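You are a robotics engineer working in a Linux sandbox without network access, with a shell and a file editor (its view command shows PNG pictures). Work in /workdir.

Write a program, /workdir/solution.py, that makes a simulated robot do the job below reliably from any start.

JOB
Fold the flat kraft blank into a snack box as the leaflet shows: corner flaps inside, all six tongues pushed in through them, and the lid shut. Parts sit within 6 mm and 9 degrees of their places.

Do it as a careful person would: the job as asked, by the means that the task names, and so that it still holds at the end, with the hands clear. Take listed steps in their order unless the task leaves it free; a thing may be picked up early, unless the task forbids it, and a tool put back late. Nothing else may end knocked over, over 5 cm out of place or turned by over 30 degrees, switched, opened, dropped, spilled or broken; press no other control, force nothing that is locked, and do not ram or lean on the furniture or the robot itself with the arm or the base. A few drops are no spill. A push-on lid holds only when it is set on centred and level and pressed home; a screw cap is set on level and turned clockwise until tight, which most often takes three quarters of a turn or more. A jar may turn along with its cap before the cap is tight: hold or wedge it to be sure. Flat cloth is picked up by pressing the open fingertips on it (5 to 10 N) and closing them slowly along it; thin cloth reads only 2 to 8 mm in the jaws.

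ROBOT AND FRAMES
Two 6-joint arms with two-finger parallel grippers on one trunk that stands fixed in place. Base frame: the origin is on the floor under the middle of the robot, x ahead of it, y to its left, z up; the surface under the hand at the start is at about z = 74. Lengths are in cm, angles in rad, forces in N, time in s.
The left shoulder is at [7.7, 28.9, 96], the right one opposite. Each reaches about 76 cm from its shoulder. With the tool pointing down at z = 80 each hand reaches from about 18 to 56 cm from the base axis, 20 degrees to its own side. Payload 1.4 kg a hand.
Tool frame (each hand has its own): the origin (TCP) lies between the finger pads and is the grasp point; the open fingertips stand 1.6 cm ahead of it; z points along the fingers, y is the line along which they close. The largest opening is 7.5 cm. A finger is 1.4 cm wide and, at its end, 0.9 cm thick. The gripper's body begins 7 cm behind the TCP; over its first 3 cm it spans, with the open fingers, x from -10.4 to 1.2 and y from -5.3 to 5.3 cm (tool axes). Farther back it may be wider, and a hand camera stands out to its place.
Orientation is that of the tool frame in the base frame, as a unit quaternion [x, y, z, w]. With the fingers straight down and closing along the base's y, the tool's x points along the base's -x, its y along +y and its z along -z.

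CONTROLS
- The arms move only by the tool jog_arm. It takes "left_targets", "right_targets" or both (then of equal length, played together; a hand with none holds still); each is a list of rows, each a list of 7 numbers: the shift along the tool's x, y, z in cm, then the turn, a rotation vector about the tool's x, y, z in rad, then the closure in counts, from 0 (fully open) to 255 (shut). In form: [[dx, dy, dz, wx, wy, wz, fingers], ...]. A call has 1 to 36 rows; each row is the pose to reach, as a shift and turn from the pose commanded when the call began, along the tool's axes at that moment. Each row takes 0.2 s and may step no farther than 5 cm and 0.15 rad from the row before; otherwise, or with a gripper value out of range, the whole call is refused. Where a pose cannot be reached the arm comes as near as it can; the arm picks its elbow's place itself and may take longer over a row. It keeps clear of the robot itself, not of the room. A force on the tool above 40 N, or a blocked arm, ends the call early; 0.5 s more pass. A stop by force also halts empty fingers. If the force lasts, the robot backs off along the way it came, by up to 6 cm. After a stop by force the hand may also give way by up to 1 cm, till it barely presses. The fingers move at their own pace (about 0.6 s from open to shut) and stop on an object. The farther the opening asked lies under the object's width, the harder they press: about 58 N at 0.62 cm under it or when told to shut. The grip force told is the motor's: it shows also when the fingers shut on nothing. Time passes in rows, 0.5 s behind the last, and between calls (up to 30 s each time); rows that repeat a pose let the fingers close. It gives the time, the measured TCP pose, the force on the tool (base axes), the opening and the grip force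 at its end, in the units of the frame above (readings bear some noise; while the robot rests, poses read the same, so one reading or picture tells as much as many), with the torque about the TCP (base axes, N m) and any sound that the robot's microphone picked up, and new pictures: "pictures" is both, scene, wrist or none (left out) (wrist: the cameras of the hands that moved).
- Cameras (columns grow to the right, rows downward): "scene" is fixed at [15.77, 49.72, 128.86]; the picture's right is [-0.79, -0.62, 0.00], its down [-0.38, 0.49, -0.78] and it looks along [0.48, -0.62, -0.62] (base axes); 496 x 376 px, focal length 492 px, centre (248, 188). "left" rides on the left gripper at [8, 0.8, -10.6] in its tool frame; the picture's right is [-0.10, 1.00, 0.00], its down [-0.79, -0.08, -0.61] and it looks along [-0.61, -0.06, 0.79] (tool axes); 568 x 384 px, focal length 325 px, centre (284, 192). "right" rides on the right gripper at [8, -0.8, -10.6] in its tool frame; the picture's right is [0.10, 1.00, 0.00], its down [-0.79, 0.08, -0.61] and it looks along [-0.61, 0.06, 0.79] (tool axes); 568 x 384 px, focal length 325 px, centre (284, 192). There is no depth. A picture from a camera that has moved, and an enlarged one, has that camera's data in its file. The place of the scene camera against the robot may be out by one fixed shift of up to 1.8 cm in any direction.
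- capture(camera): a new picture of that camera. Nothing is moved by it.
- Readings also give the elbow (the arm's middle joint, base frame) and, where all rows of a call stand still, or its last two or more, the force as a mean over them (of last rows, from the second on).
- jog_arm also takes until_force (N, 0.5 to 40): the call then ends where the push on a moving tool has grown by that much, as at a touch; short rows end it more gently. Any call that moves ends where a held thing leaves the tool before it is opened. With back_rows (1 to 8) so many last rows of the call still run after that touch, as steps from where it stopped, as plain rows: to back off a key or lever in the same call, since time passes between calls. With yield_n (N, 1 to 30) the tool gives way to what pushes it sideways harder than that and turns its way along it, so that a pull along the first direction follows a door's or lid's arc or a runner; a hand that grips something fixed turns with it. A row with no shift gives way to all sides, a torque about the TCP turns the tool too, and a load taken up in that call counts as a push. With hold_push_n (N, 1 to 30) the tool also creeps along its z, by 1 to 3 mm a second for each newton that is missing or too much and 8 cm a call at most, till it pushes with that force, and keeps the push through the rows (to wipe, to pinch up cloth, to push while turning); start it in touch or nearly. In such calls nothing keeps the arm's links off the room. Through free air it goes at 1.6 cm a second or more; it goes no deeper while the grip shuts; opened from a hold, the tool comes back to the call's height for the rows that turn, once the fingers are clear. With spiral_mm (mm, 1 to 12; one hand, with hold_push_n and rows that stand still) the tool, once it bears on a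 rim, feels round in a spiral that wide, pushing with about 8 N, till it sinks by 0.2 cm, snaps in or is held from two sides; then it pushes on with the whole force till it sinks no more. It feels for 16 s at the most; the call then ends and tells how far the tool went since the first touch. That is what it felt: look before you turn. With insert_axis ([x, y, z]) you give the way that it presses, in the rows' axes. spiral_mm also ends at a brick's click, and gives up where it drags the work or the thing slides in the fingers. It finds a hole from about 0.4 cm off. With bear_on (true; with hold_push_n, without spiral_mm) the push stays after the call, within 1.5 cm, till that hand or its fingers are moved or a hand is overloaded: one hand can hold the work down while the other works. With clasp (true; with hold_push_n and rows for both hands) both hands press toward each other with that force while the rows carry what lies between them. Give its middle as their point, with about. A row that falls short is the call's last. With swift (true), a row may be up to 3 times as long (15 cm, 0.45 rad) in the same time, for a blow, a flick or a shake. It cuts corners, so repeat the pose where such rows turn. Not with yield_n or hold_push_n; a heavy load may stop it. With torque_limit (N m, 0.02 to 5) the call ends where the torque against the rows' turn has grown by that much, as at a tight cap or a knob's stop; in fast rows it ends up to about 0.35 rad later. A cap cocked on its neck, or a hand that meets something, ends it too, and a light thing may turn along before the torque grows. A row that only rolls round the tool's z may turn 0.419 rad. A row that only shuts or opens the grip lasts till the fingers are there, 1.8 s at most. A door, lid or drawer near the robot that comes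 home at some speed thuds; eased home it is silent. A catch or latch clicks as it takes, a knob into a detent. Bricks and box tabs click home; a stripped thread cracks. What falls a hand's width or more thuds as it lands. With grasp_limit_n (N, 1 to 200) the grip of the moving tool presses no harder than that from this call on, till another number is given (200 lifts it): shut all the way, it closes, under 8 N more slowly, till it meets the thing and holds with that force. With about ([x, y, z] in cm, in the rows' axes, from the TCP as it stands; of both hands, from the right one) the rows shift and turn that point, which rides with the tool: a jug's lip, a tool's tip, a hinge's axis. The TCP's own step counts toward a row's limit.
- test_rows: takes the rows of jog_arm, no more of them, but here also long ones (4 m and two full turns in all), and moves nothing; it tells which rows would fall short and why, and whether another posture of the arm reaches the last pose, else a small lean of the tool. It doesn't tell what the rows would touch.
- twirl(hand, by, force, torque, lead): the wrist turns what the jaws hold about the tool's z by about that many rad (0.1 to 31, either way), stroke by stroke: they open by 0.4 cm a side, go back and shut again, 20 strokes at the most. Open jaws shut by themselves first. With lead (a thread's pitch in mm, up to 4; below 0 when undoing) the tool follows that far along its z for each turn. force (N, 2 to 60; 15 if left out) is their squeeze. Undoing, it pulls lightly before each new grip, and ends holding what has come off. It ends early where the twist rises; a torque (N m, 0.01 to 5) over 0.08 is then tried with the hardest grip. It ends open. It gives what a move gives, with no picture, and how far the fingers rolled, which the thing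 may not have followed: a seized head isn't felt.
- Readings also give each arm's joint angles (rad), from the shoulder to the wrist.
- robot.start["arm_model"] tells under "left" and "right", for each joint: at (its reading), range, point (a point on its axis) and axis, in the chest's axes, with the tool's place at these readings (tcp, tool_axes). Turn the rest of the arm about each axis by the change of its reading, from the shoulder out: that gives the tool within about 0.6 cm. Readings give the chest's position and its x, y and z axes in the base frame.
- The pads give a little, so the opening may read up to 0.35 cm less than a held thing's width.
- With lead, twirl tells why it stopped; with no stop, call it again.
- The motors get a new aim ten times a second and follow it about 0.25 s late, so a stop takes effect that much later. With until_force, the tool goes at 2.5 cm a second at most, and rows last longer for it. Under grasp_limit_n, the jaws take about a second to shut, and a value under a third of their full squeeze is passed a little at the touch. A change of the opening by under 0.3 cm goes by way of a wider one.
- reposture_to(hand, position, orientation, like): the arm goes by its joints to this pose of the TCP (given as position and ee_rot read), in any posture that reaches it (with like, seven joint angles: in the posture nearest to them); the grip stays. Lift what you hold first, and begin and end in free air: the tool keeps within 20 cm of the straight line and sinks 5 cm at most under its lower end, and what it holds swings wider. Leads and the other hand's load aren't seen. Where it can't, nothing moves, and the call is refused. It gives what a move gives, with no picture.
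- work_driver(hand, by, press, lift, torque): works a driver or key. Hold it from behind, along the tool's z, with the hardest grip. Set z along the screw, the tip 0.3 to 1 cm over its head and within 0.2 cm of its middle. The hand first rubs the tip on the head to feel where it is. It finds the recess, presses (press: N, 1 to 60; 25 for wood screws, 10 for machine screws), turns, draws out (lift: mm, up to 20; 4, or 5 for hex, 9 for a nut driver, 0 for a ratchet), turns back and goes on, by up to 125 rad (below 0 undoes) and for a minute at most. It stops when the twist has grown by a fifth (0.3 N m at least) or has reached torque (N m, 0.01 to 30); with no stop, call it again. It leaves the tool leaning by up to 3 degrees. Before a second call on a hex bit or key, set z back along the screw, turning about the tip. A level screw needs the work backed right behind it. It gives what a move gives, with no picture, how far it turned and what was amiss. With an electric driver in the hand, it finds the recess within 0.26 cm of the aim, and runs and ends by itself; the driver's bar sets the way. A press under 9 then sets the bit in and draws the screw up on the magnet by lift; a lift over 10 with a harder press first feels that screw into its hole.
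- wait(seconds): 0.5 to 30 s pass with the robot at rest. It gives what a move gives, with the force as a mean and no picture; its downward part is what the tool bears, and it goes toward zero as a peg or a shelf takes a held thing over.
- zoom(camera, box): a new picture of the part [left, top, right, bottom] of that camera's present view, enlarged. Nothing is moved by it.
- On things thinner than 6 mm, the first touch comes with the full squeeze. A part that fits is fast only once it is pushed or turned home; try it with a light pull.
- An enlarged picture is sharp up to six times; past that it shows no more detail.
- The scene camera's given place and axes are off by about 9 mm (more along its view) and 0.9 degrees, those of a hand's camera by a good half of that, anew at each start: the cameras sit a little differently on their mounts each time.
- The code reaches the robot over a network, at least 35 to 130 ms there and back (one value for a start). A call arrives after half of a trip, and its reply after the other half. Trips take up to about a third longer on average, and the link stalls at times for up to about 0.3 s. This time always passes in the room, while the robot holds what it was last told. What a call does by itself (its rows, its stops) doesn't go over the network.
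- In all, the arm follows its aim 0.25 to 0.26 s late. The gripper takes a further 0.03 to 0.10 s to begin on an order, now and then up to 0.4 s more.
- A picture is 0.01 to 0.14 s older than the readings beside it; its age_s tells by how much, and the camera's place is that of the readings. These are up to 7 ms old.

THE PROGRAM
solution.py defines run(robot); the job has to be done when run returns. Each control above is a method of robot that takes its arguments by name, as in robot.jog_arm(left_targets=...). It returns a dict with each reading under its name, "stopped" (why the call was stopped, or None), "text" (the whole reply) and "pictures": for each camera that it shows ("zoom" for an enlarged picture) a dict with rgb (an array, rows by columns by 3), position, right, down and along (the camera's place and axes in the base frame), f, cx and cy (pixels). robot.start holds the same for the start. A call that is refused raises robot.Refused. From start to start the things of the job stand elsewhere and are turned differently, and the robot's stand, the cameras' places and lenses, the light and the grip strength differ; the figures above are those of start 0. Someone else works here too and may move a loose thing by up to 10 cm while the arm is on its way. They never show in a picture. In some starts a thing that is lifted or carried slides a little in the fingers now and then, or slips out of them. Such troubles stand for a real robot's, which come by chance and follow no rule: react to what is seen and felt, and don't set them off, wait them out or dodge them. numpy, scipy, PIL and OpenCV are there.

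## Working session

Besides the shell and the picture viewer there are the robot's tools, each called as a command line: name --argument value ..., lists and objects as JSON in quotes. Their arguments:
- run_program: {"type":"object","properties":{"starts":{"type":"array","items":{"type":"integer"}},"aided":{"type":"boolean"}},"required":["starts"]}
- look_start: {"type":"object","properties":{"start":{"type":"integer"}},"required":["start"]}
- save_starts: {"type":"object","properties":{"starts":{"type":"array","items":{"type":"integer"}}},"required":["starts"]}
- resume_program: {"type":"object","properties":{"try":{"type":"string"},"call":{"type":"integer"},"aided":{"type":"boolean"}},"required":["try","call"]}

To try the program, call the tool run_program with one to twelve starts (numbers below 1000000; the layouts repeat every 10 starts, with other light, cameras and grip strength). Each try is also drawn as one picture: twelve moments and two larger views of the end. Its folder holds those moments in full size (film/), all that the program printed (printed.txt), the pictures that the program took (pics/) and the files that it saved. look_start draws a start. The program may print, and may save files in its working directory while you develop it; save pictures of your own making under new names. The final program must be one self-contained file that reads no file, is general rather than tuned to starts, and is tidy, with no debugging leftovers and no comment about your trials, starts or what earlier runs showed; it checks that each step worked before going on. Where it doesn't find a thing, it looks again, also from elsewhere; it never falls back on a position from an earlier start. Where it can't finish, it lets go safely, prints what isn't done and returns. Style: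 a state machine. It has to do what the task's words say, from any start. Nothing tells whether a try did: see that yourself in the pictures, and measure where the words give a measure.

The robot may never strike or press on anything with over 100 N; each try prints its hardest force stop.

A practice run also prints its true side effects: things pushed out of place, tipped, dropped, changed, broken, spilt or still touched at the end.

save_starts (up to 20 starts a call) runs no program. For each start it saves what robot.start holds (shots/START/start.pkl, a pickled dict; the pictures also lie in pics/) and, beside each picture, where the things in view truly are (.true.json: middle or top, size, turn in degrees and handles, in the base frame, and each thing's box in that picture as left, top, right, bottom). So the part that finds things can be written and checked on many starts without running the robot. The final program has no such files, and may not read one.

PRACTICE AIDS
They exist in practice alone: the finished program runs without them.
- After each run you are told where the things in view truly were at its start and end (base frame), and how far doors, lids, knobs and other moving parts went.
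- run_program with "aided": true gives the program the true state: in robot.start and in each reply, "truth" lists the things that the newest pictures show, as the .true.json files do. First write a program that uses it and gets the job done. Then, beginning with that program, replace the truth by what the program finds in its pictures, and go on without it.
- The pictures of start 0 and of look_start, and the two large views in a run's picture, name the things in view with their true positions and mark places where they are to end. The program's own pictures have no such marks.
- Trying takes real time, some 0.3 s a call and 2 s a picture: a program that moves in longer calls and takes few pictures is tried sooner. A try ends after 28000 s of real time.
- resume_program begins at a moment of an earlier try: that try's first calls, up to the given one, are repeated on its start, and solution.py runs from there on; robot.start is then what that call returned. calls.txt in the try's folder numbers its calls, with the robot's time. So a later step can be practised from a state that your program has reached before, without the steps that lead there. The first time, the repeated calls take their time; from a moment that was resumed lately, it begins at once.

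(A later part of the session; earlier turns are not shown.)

run_program --starts '[110,111,112,113,114,115,116,117,118,119]' --aided true

```text
start 110: the program ran to its end; ended at 1742 s after 935 calls; force stops 0; side effects: none; picture: runs/085_start110/film.png
truly, at the start (base frame, cm): kraft snack box middle [52.2, -5.7, 74.0], turned 25.0 degrees; kraft snack box left lid corner flap middle [33.3, 13.4, 74.3], turned to -0.0 degrees (shut 90.0, open 0.0); kraft snack box left lid tongue middle [34.6, 10.1, 74.4], turned to -0.0 degrees (shut 36.0, open 0.0); kraft snack box left lid skirt middle [36.5, 6.8, 74.3], turned to 12.0 degrees (shut 90.0, open 0.0); kraft snack box left back tongue middle [40.1, -7.0, 75.0], turned to -0.0 degrees (shut 65.0, open 0.0); kraft snack box left front tongue middle [43.4, -14.1, 75.0], turned to -0.0 degrees (shut 65.0, open 0.0); kraft snack box left wall middle [43.2, -9.8, 74.7], turned to 12.0 degrees (shut 90.0, open 0.0); kraft snack box lid lip middle [41.5, 17.2, 74.4], turned to 12.0 degrees (shut 90.0, open 0.0); kraft snack box left front corner flap middle [47.1, -17.5, 74.7], turned to -0.0 degrees (shut 90.0, open 0.0); kraft snack box lid middle [44.6, 10.6, 74.0], turned to -0.0 degrees (shut 90.0, open 0.0); large gold collar middle [43.5, -30.0, 75.7], turned -90.0 degrees; kraft snack box left back corner flap middle [40.9, -1.5, 74.0], turned to 0.0 degrees (shut 90.0, open 0.0); kraft snack box back wall middle [48.4, 2.4, 74.0], turned to -0.0 degrees (shut 90.0, open 0.0); kraft snack box right lid corner flap middle [49.7, 21.1, 74.3], turned to -0.0 degrees (shut 90.0, open 0.0); kraft snack box right lid tongue middle [51.4, 17.9, 74.4], turned to -0.0 degrees (shut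 36.0, open 0.0); kraft snack box right lid skirt middle [52.7, 14.4, 74.3], turned to 12.0 degrees (shut 90.0, open 0.0)
truly, at the end (base frame, cm): kraft snack box right lid tongue middle [39.9, 10.5, 78.6], turned to 34.2 degrees (shut 36.0, open 0.0); large gold collar middle [43.5, -30.0, 75.7], turned -90.0 degrees; kraft snack box lid lip middle [46.9, 13.3, 78.9], turned to 83.4 degrees (shut 90.0, open 0.0); kraft snack box right lid skirt middle [39.8, 6.8, 79.0], turned to 90.5 degrees (shut 90.0, open 0.0); kraft snack box front wall middle [47.0, 12.9, 77.2], turned to 88.6 degrees (shut 90.0, open 0.0); kraft snack box right wall middle [40.4, 6.8, 77.1], turned to 90.1 degrees (shut 90.0, open 0.0); kraft snack box lid middle [47.3, 7.2, 80.4], turned to 91.3 degrees (shut 90.0, open 0.0); kraft snack box right back corner flap middle [40.7, 2.7, 76.9], turned to 89.7 degrees (shut 90.0, open 0.0); kraft snack box left lid corner flap middle [54.4, 12.0, 78.8], turned to 91.9 degrees (shut 90.0, open 0.0); kraft snack box left lid tongue middle [54.3, 11.3, 78.6], turned to 34.8 degrees (shut 36.0, open 0.0); kraft tape roll middle [54.5, 34.5, 75.8], turned -90.0 degrees; kraft snack box left lid skirt middle [54.8, 7.6, 79.0], turned to 90.1 degrees (shut 90.0, open 0.0); kraft snack box back wall middle [47.6, 1.4, 77.3], turned to 89.0 degrees (shut 90.0, open 0.0); tower base middle [44.5, -49.5, 75.7], turned -90.0 degrees; small gold collar middle [61.0, -32.5, 75.5], turned -90.0 degrees; wide hub middle [66.5, 37.0, 79.9], turned -90.0 degrees
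truly, parts that move: kraft snack box left lid corner flap turns from 90 (shut) to 0 (open) degrees: -0 at the start, -0.1 to 160.6 on the way, 91.9 at the end; kraft snack box left lid tongue turns from 36 (shut) to 0 (open) degrees: -0 at the start, -0 to 81 on the way, 34.8 at the end; kraft snack box left lid skirt turns from 90 (shut) to 0 (open) degrees: 12 at the start, 12 to 153.8 on the way, 90.1 at the end; kraft snack box left back tongue turns from 65 (shut) to 0 (open) degrees: -0 at the start, -0 to 94.1 on the way, 66.5 at the end; kraft snack box left front tongue turns from 65 (shut) to 0 (open) degrees: -0 at the start, -0 to 81.9 on the way, 67.5 at the end; kraft snack box left wall turns from 90 (shut) to 0 (open) degrees: 12 at the start, 12 to 138.6 on the way, 90.3 at the end; kraft snack box lid lip turns from 90 (shut) to 0 (open) degrees: 12 at the start, 0 to 91.6 on the way, 83.4 at the end; kraft snack box left front corner flap turns from 90 (shut) to 0 (open) degrees: -0 at the start, -0 to 151.1 on the way, 90 at the end

start 111: the program ran to its end; ended at 1820 s after 976 calls; force stops 0; side effects: none; picture: runs/085_start111/film.png
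truly, at the start (base frame, cm): kraft snack box middle [54.8, -3.7, 74.0], turned 19.0 degrees; kraft snack box left lid tongue middle [39.0, 13.8, 74.4], turned to -0.0 degrees (shut 36.0, open 0.0); kraft snack box left lid skirt middle [40.5, 10.3, 74.3], turned to 12.0 degrees (shut 90.0, open 0.0); kraft snack box left lid corner flap middle [38.0, 17.2, 74.3], turned to -0.0 degrees (shut 90.0, open 0.0); kraft snack box left back corner flap middle [44.1, 1.6, 74.0], turned to 0.0 degrees (shut 90.0, open 0.0); kraft snack box left back tongue middle [42.6, -3.8, 75.0], turned to -0.0 degrees (shut 65.0, open 0.0); kraft snack box lid middle [49.0, 13.3, 74.0], turned to -0.0 degrees (shut 90.0, open 0.0); kraft snack box lid lip middle [46.6, 20.2, 74.4], turned to 12.0 degrees (shut 90.0, open 0.0); kraft snack box back wall middle [51.9, 4.7, 74.0], turned to -0.0 degrees (shut 90.0, open 0.0); kraft snack box left wall middle [45.5, -6.9, 74.7], turned to 12.0 degrees (shut 90.0, open 0.0); kraft snack box left front tongue middle [45.2, -11.2, 75.0], turned to -0.0 degrees (shut 65.0, open 0.0); kraft snack box right lid skirt middle [57.4, 16.2, 74.3], turned to 12.0 degrees (shut 90.0, open 0.0); kraft snack box right lid tongue middle [56.5, 19.8, 74.4], turned to -0.0 degrees (shut 36.0, open 0.0); kraft snack box left front corner flap middle [48.5, -15.0, 74.7], turned to -0.0 degrees (shut 90.0, open 0.0); kraft snack box right lid corner flap middle [55.2, 23.1, 74.3], turned to -0.0 degrees (shut 90.0, open 0.0); kraft snack box right back corner flap middle [60.0, 7.1, 74.0], turned to 0.0 degrees (shut 90.0, open 0.0)
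truly, at the end (base frame, cm): kraft snack box right lid tongue middle [43.3, 10.1, 78.6], turned to 33.6 degrees (shut 36.0, open 0.0); kraft snack box right lid skirt middle [43.1, 6.3, 79.0], turned to 90.4 degrees (shut 90.0, open 0.0); kraft snack box lid lip middle [50.4, 12.7, 78.9], turned to 83.5 degrees (shut 90.0, open 0.0); kraft snack box right wall middle [43.8, 6.3, 77.1], turned to 90.1 degrees (shut 90.0, open 0.0); kraft snack box front wall middle [50.4, 12.4, 77.2], turned to 88.6 degrees (shut 90.0, open 0.0); large gold collar middle [53.5, -25.0, 75.7], turned -90.0 degrees; kraft snack box lid middle [50.6, 6.6, 80.4], turned to 91.3 degrees (shut 90.0, open 0.0); kraft snack box right back corner flap middle [44.0, 2.3, 76.9], turned to 89.5 degrees (shut 90.0, open 0.0); kraft snack box left lid corner flap middle [57.8, 11.3, 78.8], turned to 92.1 degrees (shut 90.0, open 0.0); kraft snack box left lid tongue middle [57.7, 10.6, 78.6], turned to 32.1 degrees (shut 36.0, open 0.0); kraft snack box back wall middle [50.9, 0.8, 77.3], turned to 89.0 degrees (shut 90.0, open 0.0); kraft snack box left lid skirt middle [58.2, 6.9, 79.0], turned to 90.8 degrees (shut 90.0, open 0.0); tower base middle [54.5, -44.5, 75.7], turned -90.0 degrees; kraft tape roll middle [64.5, 39.5, 75.8], turned -90.0 degrees; small gold collar middle [71.0, -27.5, 75.5], turned -90.0 degrees
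truly, parts that move: kraft snack box left lid tongue turns from 36 (shut) to 0 (open) degrees: -0 at the start, -0 to 71.9 on the way, 32.1 at the end; kraft snack box left lid skirt turns from 90 (shut) to 0 (open) degrees: 12 at the start, 12 to 150.1 on the way, 90.8 at the end; kraft snack box left lid corner flap turns from 90 (shut) to 0 (open) degrees: -0 at the start, -0.1 to 158.3 on the way, 92.1 at the end; kraft snack box left back corner flap turns from 90 (shut) to 0 (open) degrees: 0 at the start, 0 to 153.2 on the way, 90 at the end; kraft snack box left back tongue turns from 65 (shut) to 0 (open) degrees: -0 at the start, -0 to 84.6 on the way, 66.7 at the end; kraft snack box lid turns from 90 (shut) to 0 (open) degrees: -0 at the start, -10.4 to 91.3 on the way, 91.3 at the end; kraft snack box lid lip turns from 90 (shut) to 0 (open) degrees: 12 at the start, 0 to 91.3 on the way, 83.5 at the end; kraft snack box back wall turns from 90 (shut) to 0 (open) degrees: -0 at the start, -3.3 to 90.8 on the way, 89 at the end

start 112: the program ran to its end; ended at 1680 s after 883 calls; force stops 0; side effects: none; picture: runs/085_start112/film.png
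truly, at the start (base frame, cm): kraft snack box middle [55.7, -0.2, 74.0], turned 23.0 degrees; kraft snack box left lid tongue middle [38.7, 16.1, 74.4], turned to -0.0 degrees (shut 36.0, open 0.0); kraft snack box left lid skirt middle [40.5, 12.8, 74.3], turned to 12.0 degrees (shut 90.0, open 0.0); kraft snack box left lid corner flap middle [37.5, 19.5, 74.3], turned to -0.0 degrees (shut 90.0, open 0.0); kraft snack box left back corner flap middle [44.6, 4.3, 74.0], turned to 0.0 degrees (shut 90.0, open 0.0); kraft snack box left back tongue middle [43.6, -1.1, 75.0], turned to -0.0 degrees (shut 65.0, open 0.0); kraft snack box lid middle [48.7, 16.3, 74.0], turned to -0.0 degrees (shut 90.0, open 0.0); kraft snack box lid lip middle [45.8, 23.0, 74.4], turned to 12.0 degrees (shut 90.0, open 0.0); kraft snack box left wall middle [46.7, -4.1, 74.7], turned to 11.9 degrees (shut 90.0, open 0.0); kraft snack box back wall middle [52.2, 8.0, 74.0], turned to -0.0 degrees (shut 90.0, open 0.0); kraft snack box left front tongue middle [46.6, -8.3, 75.0], turned to -0.0 degrees (shut 65.0, open 0.0); kraft snack box left front corner flap middle [50.2, -11.9, 74.7], turned to -0.0 degrees (shut 90.0, open 0.0); kraft snack box right lid skirt middle [56.9, 19.8, 74.3], turned to 12.0 degrees (shut 90.0, open 0.0); kraft snack box right lid tongue middle [55.7, 23.4, 74.4], turned to -0.0 degrees (shut 36.0, open 0.0); kraft snack box right lid corner flap middle [54.2, 26.6, 74.3], turned to -0.0 degrees (shut 90.0, open 0.0); kraft snack box right back corner flap middle [60.2, 10.9, 74.0], turned to 0.0 degrees (shut 90.0, open 0.0)
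truly, at the end (base frame, cm): kraft snack box right lid tongue middle [42.7, 10.8, 78.6], turned to 35.3 degrees (shut 36.0, open 0.0); kraft snack box right lid skirt middle [42.5, 7.0, 79.0], turned to 90.2 degrees (shut 90.0, open 0.0); kraft snack box lid lip middle [49.8, 13.5, 78.9], turned to 83.5 degrees (shut 90.0, open 0.0); kraft snack box right wall middle [43.2, 7.0, 77.1], turned to 90.3 degrees (shut 90.0, open 0.0); kraft snack box front wall middle [49.8, 13.1, 77.2], turned to 88.6 degrees (shut 90.0, open 0.0); kraft snack box lid middle [50.1, 7.4, 80.4], turned to 91.3 degrees (shut 90.0, open 0.0); large gold collar middle [53.5, -25.0, 75.7], turned -90.0 degrees; kraft snack box right back corner flap middle [43.5, 3.0, 76.9], turned to 89.9 degrees (shut 90.0, open 0.0); kraft snack box left lid corner flap middle [57.2, 12.1, 78.8], turned to 91.9 degrees (shut 90.0, open 0.0); kraft snack box left lid tongue middle [57.1, 11.5, 78.6], turned to 30.7 degrees (shut 36.0, open 0.0); kraft snack box back wall middle [50.3, 1.6, 77.3], turned to 89.0 degrees (shut 90.0, open 0.0); kraft snack box left lid skirt middle [57.6, 7.8, 79.0], turned to 90.8 degrees (shut 90.0, open 0.0); tower base middle [54.5, -44.5, 75.7], turned -90.0 degrees; kraft tape roll middle [64.5, 39.5, 75.8], turned -90.0 degrees; small gold collar middle [71.0, -27.5, 75.5], turned -90.0 degrees
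truly, parts that move: kraft snack box left lid tongue turns from 36 (shut) to 0 (open) degrees: -0 at the start, -0 to 72 on the way, 30.7 at the end; kraft snack box left lid skirt turns from 90 (shut) to 0 (open) degrees: 12 at the start, 12 to 150 on the way, 90.8 at the end; kraft snack box left lid corner flap turns from 90 (shut) to 0 (open) degrees: -0 at the start, -0.1 to 159.4 on the way, 91.9 at the end; kraft snack box left back corner flap turns from 90 (shut) to 0 (open) degrees: 0 at the start, 0 to 152.3 on the way, 89.7 at the end; kraft snack box left back tongue turns from 65 (shut) to 0 (open) degrees: -0 at the start, -0 to 90.4 on the way, 65.6 at the end; kraft snack box lid turns from 90 (shut) to 0 (open) degrees: -0 at the start, -10.9 to 91.3 on the way, 91.3 at the end; kraft snack box lid lip turns from 90 (shut) to 0 (open) degrees: 12 at the start, 0 to 91.6 on the way, 83.5 at the end; kraft snack box left wall turns from 90 (shut) to 0 (open) degrees: 11.9 at the start, 11.9 to 138.6 on the way, 90.2 at the end

start 113: the program ran to its end; ended at 1723 s after 896 calls; force stops 0; side effects: none; picture: runs/085_start113/film.png
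truly, at the start (base frame, cm): kraft snack box middle [48.0, 4.8, 74.0], turned 7.0 degrees; kraft snack box left front corner flap middle [39.6, -5.0, 74.7], turned to -0.0 degrees (shut 90.0, open 0.0); kraft snack box left back tongue middle [36.1, 7.2, 75.0], turned to -0.0 degrees (shut 65.0, open 0.0); kraft snack box left front tongue middle [37.1, -0.6, 75.0], turned to -0.0 degrees (shut 65.0, open 0.0); kraft snack box left back corner flap middle [38.6, 12.1, 74.0], turned to 0.0 degrees (shut 90.0, open 0.0); kraft snack box left lid skirt middle [36.9, 21.4, 74.3], turned to 12.0 degrees (shut 90.0, open 0.0); large gold collar middle [43.5, -20.0, 75.7], turned -90.0 degrees; kraft snack box left lid tongue middle [36.1, 25.1, 74.4], turned to -0.0 degrees (shut 36.0, open 0.0); kraft snack box left wall middle [38.3, 3.5, 74.7], turned to 12.0 degrees (shut 90.0, open 0.0); kraft snack box left lid corner flap middle [35.8, 28.6, 74.3], turned to -0.0 degrees (shut 90.0, open 0.0); kraft snack box back wall middle [46.9, 13.6, 74.0], turned to -0.0 degrees (shut 90.0, open 0.0); kraft snack box front wall middle [49.2, -4.0, 74.7], turned to 12.0 degrees (shut 90.0, open 0.0); kraft snack box lid middle [45.8, 22.6, 74.0], turned to -0.0 degrees (shut 90.0, open 0.0); kraft snack box lid lip middle [44.8, 29.8, 74.4], turned to 12.0 degrees (shut 90.0, open 0.0); kraft snack box right back corner flap middle [55.3, 14.3, 74.0], turned to 0.0 degrees (shut 90.0, open 0.0); kraft snack box right lid skirt middle [54.6, 23.7, 74.3], turned to 12.0 degrees (shut 90.0, open 0.0)
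truly, at the end (base frame, cm): kraft snack box middle [48.5, 3.7, 74.0], turned -167.0 degrees; large gold collar middle [43.5, -20.0, 75.7], turned -90.0 degrees; kraft snack box right lid corner flap middle [42.4, -2.4, 90.7], turned to 93.0 degrees (shut 90.0, open 0.0); kraft snack box right lid tongue middle [42.5, -2.1, 90.1], turned to 42.1 degrees (shut 36.0, open 0.0); kraft snack box right lid skirt middle [42.2, -2.4, 86.3], turned to 90.7 degrees (shut 90.0, open 0.0); kraft snack box front wall middle [47.2, 9.4, 77.2], turned to 88.2 degrees (shut 90.0, open 0.0); tower base middle [44.5, -39.5, 75.7], turned -90.0 degrees; kraft snack box right wall middle [41.8, 2.3, 77.1], turned to 90.3 degrees (shut 90.0, open 0.0); kraft snack box right back tongue middle [43.3, -1.4, 79.2], turned to 66.2 degrees (shut 65.0, open 0.0); kraft snack box left front tongue middle [53.7, 8.9, 79.2], turned to 65.9 degrees (shut 65.0, open 0.0); kraft snack box lid middle [49.8, -2.2, 86.3], turned to -0.1 degrees (shut 90.0, open 0.0); kraft snack box right back corner flap middle [42.8, -1.7, 76.9], turned to 90.0 degrees (shut 90.0, open 0.0); kraft snack box lid lip middle [49.5, -1.0, 92.4], turned to 83.4 degrees (shut 90.0, open 0.0); kraft snack box left front corner flap middle [54.5, 8.1, 77.1], turned to 90.0 degrees (shut 90.0, open 0.0); kraft snack box back wall middle [49.7, -1.9, 77.3], turned to 88.2 degrees (shut 90.0, open 0.0); kraft snack box left wall middle [55.2, 5.2, 77.1], turned to 90.3 degrees (shut 90.0, open 0.0)
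truly, parts that move: kraft snack box left front corner flap turns from 90 (shut) to 0 (open) degrees: -0 at the start, -0 to 149.8 on the way, 90 at the end; kraft snack box left back tongue turns from 65 (shut) to 0 (open) degrees: -0 at the start, -0 to 98.5 on the way, 67.2 at the end; kraft snack box left front tongue turns from 65 (shut) to 0 (open) degrees: -0 at the start, -0 to 91.9 on the way, 65.9 at the end; kraft snack box left back corner flap turns from 90 (shut) to 0 (open) degrees: 0 at the start, 0 to 147.6 on the way, 89.9 at the end; kraft snack box left lid skirt turns from 90 (shut) to 0 (open) degrees: 12 at the start, 12 to 146.3 on the way, 90.5 at the end; kraft snack box left lid tongue turns from 36 (shut) to 0 (open) degrees: -0 at the start, -0 to 95 on the way, 49.2 at the end; kraft snack box left wall turns from 90 (shut) to 0 (open) degrees: 12 at the start, 12 to 138.4 on the way, 90.3 at the end; kraft snack box left lid corner flap turns from 90 (shut) to 0 (open) degrees: -0 at the start, -0.1 to 157.6 on the way, 93.2 at the end

start 114: the program ran to its end; ended at 1905 s after 1009 calls; force stops 0; side effects: none; picture: runs/085_start114/film.png
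truly, at the start (base frame, cm): kraft snack box middle [54.1, -5.1, 74.0], turned 41.0 degrees; kraft snack box left lid corner flap middle [30.7, 8.1, 74.3], turned to -0.0 degrees (shut 90.0, open 0.0); kraft snack box lid lip middle [37.6, 14.0, 74.4], turned to 12.0 degrees (shut 90.0, open 0.0); kraft snack box left lid tongue middle [32.9, 5.3, 74.4], turned to -0.0 degrees (shut 36.0, open 0.0); kraft snack box left back tongue middle [42.8, -9.7, 75.0], turned to -0.0 degrees (shut 65.0, open 0.0); kraft snack box left lid skirt middle [35.6, 2.6, 74.3], turned to 12.0 degrees (shut 90.0, open 0.0); kraft snack box left front tongue middle [47.9, -15.6, 75.0], turned to -0.0 degrees (shut 65.0, open 0.0); kraft snack box lid middle [42.4, 8.5, 74.0], turned to -0.0 degrees (shut 90.0, open 0.0); kraft snack box left wall middle [46.6, -11.6, 74.7], turned to 11.9 degrees (shut 90.0, open 0.0); kraft snack box right lid corner flap middle [44.5, 19.9, 74.3], turned to -0.0 degrees (shut 90.0, open 0.0); kraft snack box right lid tongue middle [47.0, 17.3, 74.4], turned to -0.0 degrees (shut 36.0, open 0.0); kraft snack box left front corner flap middle [52.4, -17.9, 74.7], turned to -0.0 degrees (shut 90.0, open 0.0); kraft snack box left back corner flap middle [42.1, -4.2, 74.0], turned to 0.0 degrees (shut 90.0, open 0.0); kraft snack box right lid skirt middle [49.2, 14.3, 74.3], turned to 12.0 degrees (shut 90.0, open 0.0); large gold collar middle [53.5, -30.0, 75.7], turned -90.0 degrees; kraft snack box back wall middle [48.3, 1.6, 74.0], turned to -0.0 degrees (shut 90.0, open 0.0)
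truly, at the end (base frame, cm): kraft snack box right lid tongue middle [43.3, 10.8, 78.5], turned to 37.0 degrees (shut 36.0, open 0.0); kraft snack box right lid skirt middle [43.2, 7.0, 79.0], turned to 89.8 degrees (shut 90.0, open 0.0); kraft snack box lid lip middle [50.4, 13.5, 78.9], turned to 83.6 degrees (shut 90.0, open 0.0); kraft snack box right wall middle [43.8, 7.1, 77.1], turned to 89.8 degrees (shut 90.0, open 0.0); kraft snack box front wall middle [50.4, 13.2, 77.2], turned to 88.7 degrees (shut 90.0, open 0.0); kraft snack box lid middle [50.7, 7.5, 80.4], turned to 91.3 degrees (shut 90.0, open 0.0); large gold collar middle [53.5, -30.0, 75.7], turned -90.0 degrees; kraft snack box right back corner flap middle [44.1, 3.0, 76.9], turned to 89.3 degrees (shut 90.0, open 0.0); kraft snack box left lid corner flap middle [57.8, 12.2, 78.8], turned to 92.1 degrees (shut 90.0, open 0.0); kraft snack box left lid tongue middle [57.7, 11.6, 78.6], turned to 36.8 degrees (shut 36.0, open 0.0); kraft snack box back wall middle [51.0, 1.7, 77.3], turned to 89.0 degrees (shut 90.0, open 0.0); kraft snack box left lid skirt middle [58.2, 7.8, 79.0], turned to 90.6 degrees (shut 90.0, open 0.0); kraft tape roll middle [64.5, 34.5, 75.8], turned -90.0 degrees; tower base middle [54.5, -49.5, 75.7], turned -90.0 degrees; small gold collar middle [71.0, -32.5, 75.5], turned -90.0 degrees
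truly, parts that move: kraft snack box left lid corner flap turns from 90 (shut) to 0 (open) degrees: -0 at the start, -0 to 159.7 on the way, 92.1 at the end; kraft snack box lid lip turns from 90 (shut) to 0 (open) degrees: 12 at the start, 0.8 to 91.7 on the way, 83.6 at the end; kraft snack box left lid tongue turns from 36 (shut) to 0 (open) degrees: -0 at the start, -0 to 97.3 on the way, 36.8 at the end; kraft snack box left back tongue turns from 65 (shut) to 0 (open) degrees: -0 at the start, -0 to 93.8 on the way, 67.1 at the end; kraft snack box left lid skirt turns from 90 (shut) to 0 (open) degrees: 12 at the start, 12 to 152.7 on the way, 90.6 at the end; kraft snack box left front tongue turns from 65 (shut) to 0 (open) degrees: -0 at the start, -0 to 98.6 on the way, 72.2 at the end; kraft snack box lid turns from 90 (shut) to 0 (open) degrees: -0 at the start, -13.3 to 91.4 on the way, 91.3 at the end; kraft snack box left wall turns from 90 (shut) to 0 (open) degrees: 11.9 at the start, 11.9 to 136.9 on the way, 90.3 at the end

start 115: the program ran to its end; ended at 1533 s after 811 calls; force stops 0; side effects: none; picture: runs/085_start115/film.png
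truly, at the start (base frame, cm): kraft snack box middle [50.4, -12.8, 74.0], turned 2.0 degrees; kraft snack box left front tongue middle [39.0, -17.1, 75.0], turned to -0.0 degrees (shut 65.0, open 0.0); kraft snack box left front corner flap middle [41.1, -21.7, 74.7], turned to -0.0 degrees (shut 90.0, open 0.0); kraft snack box left wall middle [40.5, -13.1, 74.7], turned to 12.0 degrees (shut 90.0, open 0.0); kraft snack box left back tongue middle [38.7, -9.3, 75.0], turned to -0.0 degrees (shut 65.0, open 0.0); large gold collar middle [48.5, -35.0, 75.7], turned -90.0 degrees; kraft snack box front wall middle [50.7, -21.5, 74.7], turned to 12.0 degrees (shut 90.0, open 0.0); kraft snack box left lid tongue middle [40.3, 8.6, 74.4], turned to -0.0 degrees (shut 36.0, open 0.0); kraft snack box left lid skirt middle [40.8, 4.8, 74.3], turned to 12.0 degrees (shut 90.0, open 0.0); kraft snack box left back corner flap middle [41.6, -4.6, 74.0], turned to 0.0 degrees (shut 90.0, open 0.0); kraft snack box left lid corner flap middle [40.3, 12.1, 74.3], turned to -0.0 degrees (shut 90.0, open 0.0); kraft snack box back wall middle [50.0, -3.9, 74.0], turned to -0.0 degrees (shut 90.0, open 0.0); kraft snack box lid middle [49.7, 5.2, 74.0], turned to -0.0 degrees (shut 90.0, open 0.0); kraft snack box lid lip middle [49.4, 12.5, 74.4], turned to 12.0 degrees (shut 90.0, open 0.0); kraft snack box right front corner flap middle [60.3, -21.0, 74.7], turned to -0.0 degrees (shut 90.0, open 0.0); kraft snack box right wall middle [60.2, -12.4, 74.7], turned to 12.0 degrees (shut 90.0, open 0.0)
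truly, at the end (base frame, cm): kraft snack box right lid tongue middle [39.0, 11.9, 78.5], turned to 37.6 degrees (shut 36.0, open 0.0); kraft snack box lid lip middle [46.1, 14.7, 78.9], turned to 83.5 degrees (shut 90.0, open 0.0); kraft snack box right lid skirt middle [39.0, 8.1, 79.0], turned to 87.6 degrees (shut 90.0, open 0.0); kraft snack box front wall middle [46.1, 14.4, 77.2], turned to 88.7 degrees (shut 90.0, open 0.0); kraft snack box right wall middle [39.7, 8.1, 77.1], turned to 90.1 degrees (shut 90.0, open 0.0); kraft snack box lid middle [46.6, 8.7, 80.4], turned to 91.3 degrees (shut 90.0, open 0.0); large gold collar middle [48.5, -35.0, 75.7], turned -90.0 degrees; kraft snack box right back corner flap middle [40.1, 4.1, 76.9], turned to 89.5 degrees (shut 90.0, open 0.0); kraft snack box left lid corner flap middle [53.6, 13.6, 78.8], turned to 91.9 degrees (shut 90.0, open 0.0); kraft snack box left lid tongue middle [53.4, 13.0, 78.5], turned to 40.4 degrees (shut 36.0, open 0.0); kraft snack box left lid skirt middle [54.1, 9.3, 79.0], turned to 89.7 degrees (shut 90.0, open 0.0); kraft snack box back wall middle [47.0, 2.9, 77.3], turned to 89.0 degrees (shut 90.0, open 0.0); kraft tape roll middle [59.5, 29.5, 75.8], turned -90.0 degrees; tower base middle [49.5, -54.5, 75.7], turned -90.0 degrees; tape dispenser middle [62.4, 46.0, 78.5], turned -90.0 degrees; small gold collar middle [66.0, -37.5, 75.5], turned -90.0 degrees
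truly, parts that move: kraft snack box left front tongue turns from 65 (shut) to 0 (open) degrees: -0 at the start, -0 to 89.8 on the way, 69.6 at the end; kraft snack box left front corner flap turns from 90 (shut) to 0 (open) degrees: -0 at the start, -0 to 151.8 on the way, 89.8 at the end; kraft snack box left wall turns from 90 (shut) to 0 (open) degrees: 12 at the start, 12 to 136.4 on the way, 90.2 at the end; kraft snack box left back tongue turns from 65 (shut) to 0 (open) degrees: -0 at the start, -0 to 89.4 on the way, 68.1 at the end; kraft snack box front wall turns from 90 (shut) to 0 (open) degrees: 12 at the start, 1.3 to 91.1 on the way, 88.7 at the end; kraft snack box left lid tongue turns from 36 (shut) to 0 (open) degrees: -0 at the start, -0 to 95 on the way, 40.4 at the end; kraft snack box left lid skirt turns from 90 (shut) to 0 (open) degrees: 12 at the start, 12 to 150.6 on the way, 89.7 at the end; kraft snack box left back corner flap turns from 90 (shut) to 0 (open) degrees: 0 at the start, 0 to 143.9 on the way, 89.6 at the end

start 116: the program ran to its end; ended at 1722 s after 925 calls; force stops 0; side effects: none; picture: runs/085_start116/film.png
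truly, at the start (base frame, cm): kraft snack box middle [52.7, -11.2, 74.0], turned 24.0 degrees; kraft snack box left lid corner flap middle [34.0, 8.1, 74.3], turned to -0.0 degrees (shut 90.0, open 0.0); kraft snack box left lid tongue middle [35.4, 4.8, 74.4], turned to -0.0 degrees (shut 36.0, open 0.0); kraft snack box left lid skirt middle [37.2, 1.5, 74.3], turned to 12.0 degrees (shut 90.0, open 0.0); kraft snack box lid lip middle [42.3, 11.9, 74.4], turned to 12.0 degrees (shut 90.0, open 0.0); kraft snack box left front tongue middle [43.7, -19.5, 75.0], turned to -0.0 degrees (shut 65.0, open 0.0); kraft snack box left back tongue middle [40.5, -12.4, 75.0], turned to -0.0 degrees (shut 65.0, open 0.0); kraft snack box left wall middle [43.7, -15.2, 74.7], turned to 12.0 degrees (shut 90.0, open 0.0); kraft snack box lid middle [45.3, 5.2, 74.0], turned to -0.0 degrees (shut 90.0, open 0.0); kraft snack box left front corner flap middle [47.4, -23.0, 74.7], turned to -0.0 degrees (shut 90.0, open 0.0); kraft snack box left back corner flap middle [41.5, -6.9, 74.0], turned to 0.0 degrees (shut 90.0, open 0.0); large gold collar middle [48.5, -35.0, 75.7], turned -90.0 degrees; kraft snack box back wall middle [49.0, -3.1, 74.0], turned to -0.0 degrees (shut 90.0, open 0.0); kraft snack box right lid corner flap middle [50.6, 15.6, 74.3], turned to -0.0 degrees (shut 90.0, open 0.0); kraft snack box right lid tongue middle [52.2, 12.4, 74.4], turned to -0.0 degrees (shut 36.0, open 0.0); kraft snack box right lid skirt middle [53.5, 8.9, 74.3], turned to 12.0 degrees (shut 90.0, open 0.0)
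truly, at the end (base frame, cm): kraft snack box right lid tongue middle [39.6, 10.6, 78.6], turned to 32.4 degrees (shut 36.0, open 0.0); kraft snack box lid lip middle [46.8, 13.5, 78.9], turned to 83.4 degrees (shut 90.0, open 0.0); kraft snack box right lid skirt middle [39.6, 6.9, 79.0], turned to 85.4 degrees (shut 90.0, open 0.0); kraft snack box front wall middle [46.8, 13.1, 77.2], turned to 88.6 degrees (shut 90.0, open 0.0); kraft snack box right wall middle [40.4, 6.9, 77.1], turned to 90.3 degrees (shut 90.0, open 0.0); kraft snack box lid middle [47.3, 7.5, 80.4], turned to 91.3 degrees (shut 90.0, open 0.0); large gold collar middle [48.5, -35.0, 75.7], turned -90.0 degrees; kraft snack box right back corner flap middle [40.8, 2.8, 76.9], turned to 89.9 degrees (shut 90.0, open 0.0); kraft snack box left lid corner flap middle [54.3, 12.3, 78.8], turned to 91.5 degrees (shut 90.0, open 0.0); kraft snack box left lid tongue middle [54.2, 11.7, 78.6], turned to 33.1 degrees (shut 36.0, open 0.0); kraft snack box left lid skirt middle [54.8, 8.0, 79.0], turned to 89.8 degrees (shut 90.0, open 0.0); kraft snack box back wall middle [47.7, 1.7, 77.3], turned to 89.0 degrees (shut 90.0, open 0.0); kraft tape roll middle [59.5, 29.5, 75.8], turned -90.0 degrees; tower base middle [49.5, -54.5, 75.7], turned -90.0 degrees; tape dispenser middle [62.4, 46.0, 78.5], turned -90.0 degrees; small gold collar middle [66.0, -37.5, 75.5], turned -90.0 degrees
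truly, parts that move: kraft snack box left lid corner flap turns from 90 (shut) to 0 (open) degrees: -0 at the start, -0.1 to 157.9 on the way, 91.5 at the end; kraft snack box left lid tongue turns from 36 (shut) to 0 (open) degrees: -0 at the start, -0 to 75.5 on the way, 33.1 at the end; kraft snack box left lid skirt turns from 90 (shut) to 0 (open) degrees: 12 at the start, 12 to 151 on the way, 89.8 at the end; kraft snack box lid lip turns from 90 (shut) to 0 (open) degrees: 12 at the start, 0 to 91.6 on the way, 83.4 at the end; kraft snack box left front tongue turns from 65 (shut) to 0 (open) degrees: -0 at the start, -0 to 88.8 on the way, 70.1 at the end; kraft snack box left back tongue turns from 65 (shut) to 0 (open) degrees: -0 at the start, -0 to 84.3 on the way, 62 at the end; kraft snack box left wall turns from 90 (shut) to 0 (open) degrees: 12 at the start, 12 to 138.5 on the way, 90.3 at the end; kraft snack box lid turns from 90 (shut) to 0 (open) degrees: -0 at the start, -7.1 to 91.3 on the way, 91.3 at the end

start 117: the program ran to its end; ended at 2112 s after 1123 calls; force stops 0; side effects: none; picture: runs/085_start117/film.png
truly, at the start (base frame, cm): kraft snack box middle [44.6, -4.2, 74.0], turned -1.0 degrees; kraft snack box left front corner flap middle [34.7, -12.6, 74.7], turned to -0.0 degrees (shut 90.0, open 0.0); kraft snack box left front tongue middle [32.9, -7.8, 75.0], turned to -0.0 degrees (shut 65.0, open 0.0); kraft snack box left back tongue middle [33.1, 0.0, 75.0], turned to -0.0 degrees (shut 65.0, open 0.0); kraft snack box left lid skirt middle [36.1, 13.9, 74.3], turned to 12.0 degrees (shut 90.0, open 0.0); kraft snack box left back corner flap middle [36.3, 4.5, 74.0], turned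 to 0.0 degrees (shut 90.0, open 0.0); kraft snack box left wall middle [34.7, -4.0, 74.7], turned to 11.9 degrees (shut 90.0, open 0.0); kraft snack box left lid tongue middle [35.9, 17.7, 74.4], turned to -0.0 degrees (shut 36.0, open 0.0); kraft snack box front wall middle [44.3, -13.0, 74.7], turned to 11.8 degrees (shut 90.0, open 0.0); kraft snack box left lid corner flap middle [36.1, 21.2, 74.3], turned to -0.0 degrees (shut 90.0, open 0.0); large gold collar middle [43.5, -30.0, 75.7], turned -90.0 degrees; kraft snack box back wall middle [44.8, 4.7, 74.0], turned to -0.0 degrees (shut 90.0, open 0.0); kraft snack box lid middle [45.0, 13.7, 74.0], turned to -0.0 degrees (shut 90.0, open 0.0); kraft snack box lid lip middle [45.2, 21.0, 74.4], turned to 12.0 degrees (shut 90.0, open 0.0); kraft snack box right front corner flap middle [54.0, -13.1, 74.7], turned to -0.0 degrees (shut 90.0, open 0.0); kraft snack box right front tongue middle [56.0, -8.4, 75.0], turned to -0.0 degrees (shut 65.0, open 0.0)
truly, at the end (base frame, cm): kraft snack box middle [47.9, 7.1, 74.0], turned -178.0 degrees; kraft snack box right lid tongue middle [40.6, 10.7, 78.5], turned to 39.4 degrees (shut 36.0, open 0.0); large gold collar middle [43.5, -30.0, 75.7], turned -90.0 degrees; kraft snack box lid lip middle [47.7, 13.2, 78.9], turned to 83.4 degrees (shut 90.0, open 0.0); kraft snack box right lid skirt middle [40.3, 6.9, 79.0], turned to 89.8 degrees (shut 90.0, open 0.0); kraft snack box front wall middle [47.7, 12.9, 77.2], turned to 88.6 degrees (shut 90.0, open 0.0); kraft snack box right wall middle [41.0, 6.9, 77.1], turned to 90.3 degrees (shut 90.0, open 0.0); kraft snack box lid middle [47.9, 7.2, 80.4], turned to 91.3 degrees (shut 90.0, open 0.0); kraft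 snack box right back corner flap middle [41.2, 2.9, 76.9], turned to 89.9 degrees (shut 90.0, open 0.0); kraft snack box left lid corner flap middle [55.1, 11.8, 78.8], turned to 91.8 degrees (shut 90.0, open 0.0); kraft snack box left lid tongue middle [55.0, 11.2, 78.6], turned to 32.5 degrees (shut 36.0, open 0.0); kraft tape roll middle [54.5, 34.5, 75.8], turned -90.0 degrees; kraft snack box left lid skirt middle [55.4, 7.4, 79.0], turned to 90.3 degrees (shut 90.0, open 0.0); kraft snack box back wall middle [48.0, 1.4, 77.3], turned to 89.0 degrees (shut 90.0, open 0.0); tower base middle [44.5, -49.5, 75.7], turned -90.0 degrees; small gold collar middle [61.0, -32.5, 75.5], turned -90.0 degrees
truly, parts that move: kraft snack box left front corner flap turns from 90 (shut) to 0 (open) degrees: -0 at the start, -0.2 to 152 on the way, 90 at the end; kraft snack box left front tongue turns from 65 (shut) to 0 (open) degrees: -0 at the start, -0 to 83.8 on the way, 61.8 at the end; kraft snack box left back tongue turns from 65 (shut) to 0 (open) degrees: -0 at the start, -0 to 87.2 on the way, 66.8 at the end; kraft snack box left lid skirt turns from 90 (shut) to 0 (open) degrees: 12 at the start, 12 to 157.5 on the way, 90.3 at the end; kraft snack box left back corner flap turns from 90 (shut) to 0 (open) degrees: 0 at the start, 0 to 152.9 on the way, 90 at the end; kraft snack box left wall turns from 90 (shut) to 0 (open) degrees: 11.9 at the start, 11.8 to 138.8 on the way, 90.3 at the end; kraft snack box left lid tongue turns from 36 (shut) to 0 (open) degrees: -0 at the start, -0 to 73.7 on the way, 32.5 at the end; kraft snack box front wall turns from 90 (shut) to 0 (open) degrees: 11.8 at the start, 0.2 to 91.1 on the way, 88.6 at the end

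start 118: the program ran to its end; ended at 1805 s after 987 calls; force stops 0; side effects: none; picture: runs/085_start118/film.png
truly, at the start (base frame, cm): kraft snack box middle [51.2, -1.0, 74.0], turned 6.0 degrees; kraft snack box left lid tongue middle [39.9, 19.7, 74.4], turned to -0.0 degrees (shut 36.0, open 0.0); kraft snack box left lid skirt middle [40.5, 16.0, 74.3], turned to 12.0 degrees (shut 90.0, open 0.0); kraft snack box left lid corner flap middle [39.7, 23.3, 74.3], turned to -0.0 degrees (shut 90.0, open 0.0); kraft snack box left back corner flap middle [42.0, 6.7, 74.0], turned to 0.0 degrees (shut 90.0, open 0.0); kraft snack box lid middle [49.4, 16.9, 74.0], turned to -0.0 degrees (shut 90.0, open 0.0); kraft snack box lid lip middle [48.7, 24.2, 74.4], turned to 12.0 degrees (shut 90.0, open 0.0); kraft snack box left back tongue middle [39.3, 1.8, 75.0], turned to -0.0 degrees (shut 65.0, open 0.0); kraft snack box back wall middle [50.3, 7.9, 74.0], turned to -0.0 degrees (shut 90.0, open 0.0); kraft snack box left wall middle [41.4, -1.9, 74.7], turned to 12.0 degrees (shut 90.0, open 0.0); kraft snack box left front tongue middle [40.1, -6.0, 75.0], turned to -0.0 degrees (shut 65.0, open 0.0); kraft snack box right lid skirt middle [58.4, 17.7, 74.3], turned to 12.0 degrees (shut 90.0, open 0.0); kraft snack box right lid tongue middle [58.3, 21.5, 74.4], turned to -0.0 degrees (shut 36.0, open 0.0); kraft snack box right lid corner flap middle [57.8, 25.0, 74.3], turned to -0.0 degrees (shut 90.0, open 0.0); kraft snack box left front corner flap middle [42.4, -10.5, 74.7], turned to -0.0 degrees (shut 90.0, open 0.0); kraft snack box right back corner flap middle [58.8, 8.3, 74.0], turned to 0.0 degrees (shut 90.0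, open 0.0)
truly, at the end (base frame, cm): kraft snack box right lid tongue middle [40.2, 11.3, 78.6], turned to 32.7 degrees (shut 36.0, open 0.0); kraft snack box lid lip middle [47.4, 13.8, 78.9], turned to 83.4 degrees (shut 90.0, open 0.0); kraft snack box right lid skirt middle [40.0, 7.5, 79.0], turned to 90.0 degrees (shut 90.0, open 0.0); large gold collar middle [48.5, -25.0, 75.7], turned -90.0 degrees; kraft snack box front wall middle [47.4, 13.5, 77.2], turned to 88.6 degrees (shut 90.0, open 0.0); kraft snack box right wall middle [40.7, 7.5, 77.1], turned to 90.1 degrees (shut 90.0, open 0.0); kraft snack box lid middle [47.6, 7.8, 80.4], turned to 91.3 degrees (shut 90.0, open 0.0); kraft snack box right back corner flap middle [40.9, 3.5, 76.9], turned to 89.5 degrees (shut 90.0, open 0.0); kraft snack box left lid corner flap middle [54.8, 12.4, 78.8], turned to 91.4 degrees (shut 90.0, open 0.0); kraft snack box left lid tongue middle [54.8, 11.7, 78.5], turned to 34.1 degrees (shut 36.0, open 0.0); kraft snack box back wall middle [47.7, 2.0, 77.3], turned to 89.0 degrees (shut 90.0, open 0.0); kraft snack box left lid skirt middle [55.2, 8.0, 79.0], turned to 85.5 degrees (shut 90.0, open 0.0); tower base middle [49.5, -44.5, 75.7], turned -90.0 degrees; kraft tape roll middle [59.5, 39.5, 75.8], turned -90.0 degrees; small gold collar middle [66.0, -27.5, 75.5], turned -90.0 degrees; thumb nut middle [67.0, -41.5, 75.8], turned 90.0 degrees
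truly, parts that move: kraft snack box left lid tongue turns from 36 (shut) to 0 (open) degrees: -0 at the start, -0 to 75.3 on the way, 34.1 at the end; kraft snack box left lid skirt turns from 90 (shut) to 0 (open) degrees: 12 at the start, 12 to 154 on the way, 85.5 at the end; kraft snack box left lid corner flap turns from 90 (shut) to 0 (open) degrees: -0 at the start, -0.1 to 159.7 on the way, 91.4 at the end; kraft snack box left back corner flap turns from 90 (shut) to 0 (open) degrees: 0 at the start, 0 to 150.5 on the way, 90 at the end; kraft snack box lid turns from 90 (shut) to 0 (open) degrees: -0 at the start, -6.4 to 91.3 on the way, 91.3 at the end; kraft snack box lid lip turns from 90 (shut) to 0 (open) degrees: 12 at the start, -0.1 to 91.2 on the way, 83.4 at the end; kraft snack box left back tongue turns from 65 (shut) to 0 (open) degrees: -0 at the start, -0 to 101.6 on the way, 70.6 at the end; kraft snack box back wall turns from 90 (shut) to 0 (open) degrees: -0 at the start, -2 to 90.8 on the way, 89 at the end

start 119: the program ran to its end; ended at 1731 s after 912 calls; force stops 0; side effects: none; picture: runs/085_start119/film.png
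truly, at the start (base frame, cm): kraft snack box middle [45.8, -3.4, 74.0], turned -21.0 degrees; kraft snack box left back tongue middle [36.4, 4.5, 75.0], turned to -0.0 degrees (shut 65.0, open 0.0); kraft snack box left wall middle [36.6, 0.2, 74.7], turned to 12.0 degrees (shut 90.0, open 0.0); large gold collar middle [43.5, -25.0, 75.7], turned -90.0 degrees; kraft snack box front wall middle [42.6, -11.6, 74.7], turned to 12.0 degrees (shut 90.0, open 0.0); kraft snack box left front tongue middle [33.6, -2.8, 75.0], turned to -0.0 degrees (shut 65.0, open 0.0); kraft snack box left back corner flap middle [41.0, 7.6, 74.0], turned to 0.0 degrees (shut 90.0, open 0.0); kraft snack box left front corner flap middle [33.7, -7.9, 74.7], turned to -0.0 degrees (shut 90.0, open 0.0); kraft snack box left lid skirt middle [44.0, 16.6, 74.3], turned to 12.0 degrees (shut 90.0, open 0.0); kraft snack box right front corner flap middle [51.6, -14.9, 74.7], turned to -0.0 degrees (shut 90.0, open 0.0); kraft snack box back wall middle [49.0, 4.9, 74.0], turned to -0.0 degrees (shut 90.0, open 0.0); kraft snack box left lid tongue middle [45.0, 20.2, 74.4], turned to -0.0 degrees (shut 36.0, open 0.0); kraft snack box right front tongue middle [55.1, -11.2, 75.0], turned to -0.0 degrees (shut 65.0, open 0.0); kraft snack box lid middle [52.3, 13.4, 74.0], turned to -0.0 degrees (shut 90.0, open 0.0); kraft snack box left lid corner flap middle [46.5, 23.4, 74.3], turned to -0.0 degrees (shut 90.0, open 0.0); kraft snack box right wall middle [54.9, -7.0, 74.7], turned to 12.0 degrees (shut 90.0, open 0.0)
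truly, at the end (base frame, cm): large gold collar middle [43.5, -25.0, 75.7], turned -90.0 degrees; kraft snack box right lid tongue middle [39.8, 11.8, 78.6], turned to 35.7 degrees (shut 36.0, open 0.0); kraft snack box lid lip middle [46.9, 14.5, 78.9], turned to 83.4 degrees (shut 90.0, open 0.0); kraft snack box right lid skirt middle [39.7, 8.0, 79.0], turned to 89.7 degrees (shut 90.0, open 0.0); kraft snack box front wall middle [46.9, 14.1, 77.2], turned to 88.7 degrees (shut 90.0, open 0.0); kraft snack box right wall middle [40.3, 8.0, 77.1], turned to 90.3 degrees (shut 90.0, open 0.0); kraft snack box lid middle [47.2, 8.4, 80.4], turned to 91.3 degrees (shut 90.0, open 0.0); kraft snack box right back corner flap middle [40.7, 3.9, 76.9], turned to 89.8 degrees (shut 90.0, open 0.0); kraft snack box left lid corner flap middle [54.3, 13.2, 78.8], turned to 92.3 degrees (shut 90.0, open 0.0); kraft snack box left lid tongue middle [54.2, 12.5, 78.6], turned to 33.7 degrees (shut 36.0, open 0.0); tower base middle [44.5, -44.5, 75.7], turned -90.0 degrees; kraft snack box left lid skirt middle [54.7, 8.8, 79.0], turned to 90.8 degrees (shut 90.0, open 0.0); kraft snack box back wall middle [47.5, 2.6, 77.3], turned to 89.0 degrees (shut 90.0, open 0.0); kraft tape roll middle [54.5, 39.5, 75.8], turned -90.0 degrees; small gold collar middle [61.0, -27.5, 75.5], turned -90.0 degrees; thumb nut middle [62.0, -41.5, 75.8], turned 90.0 degrees
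truly, parts that move: kraft snack box left back tongue turns from 65 (shut) to 0 (open) degrees: -0 at the start, -0 to 89.8 on the way, 73.7 at the end; kraft snack box left wall turns from 90 (shut) to 0 (open) degrees: 12 at the start, 12 to 141 on the way, 90.3 at the end; kraft snack box front wall turns from 90 (shut) to 0 (open) degrees: 12 at the start, 0 to 91.1 on the way, 88.7 at the end; kraft snack box left front tongue turns from 65 (shut) to 0 (open) degrees: -0 at the start, -0 to 79.5 on the way, 65.7 at the end; kraft snack box left back corner flap turns from 90 (shut) to 0 (open) degrees: 0 at the start, 0 to 153.2 on the way, 90 at the end; kraft snack box left front corner flap turns from 90 (shut) to 0 (open) degrees: -0 at the start, -0.2 to 152 on the way, 90 at the end; kraft snack box left lid skirt turns from 90 (shut) to 0 (open) degrees: 12 at the start, 12 to 156.6 on the way, 90.8 at the end; kraft snack box right front corner flap turns from 90 (shut) to 0 (open) degrees: -0 at the start, -0 to 152 on the way, 89.9 at the end
```

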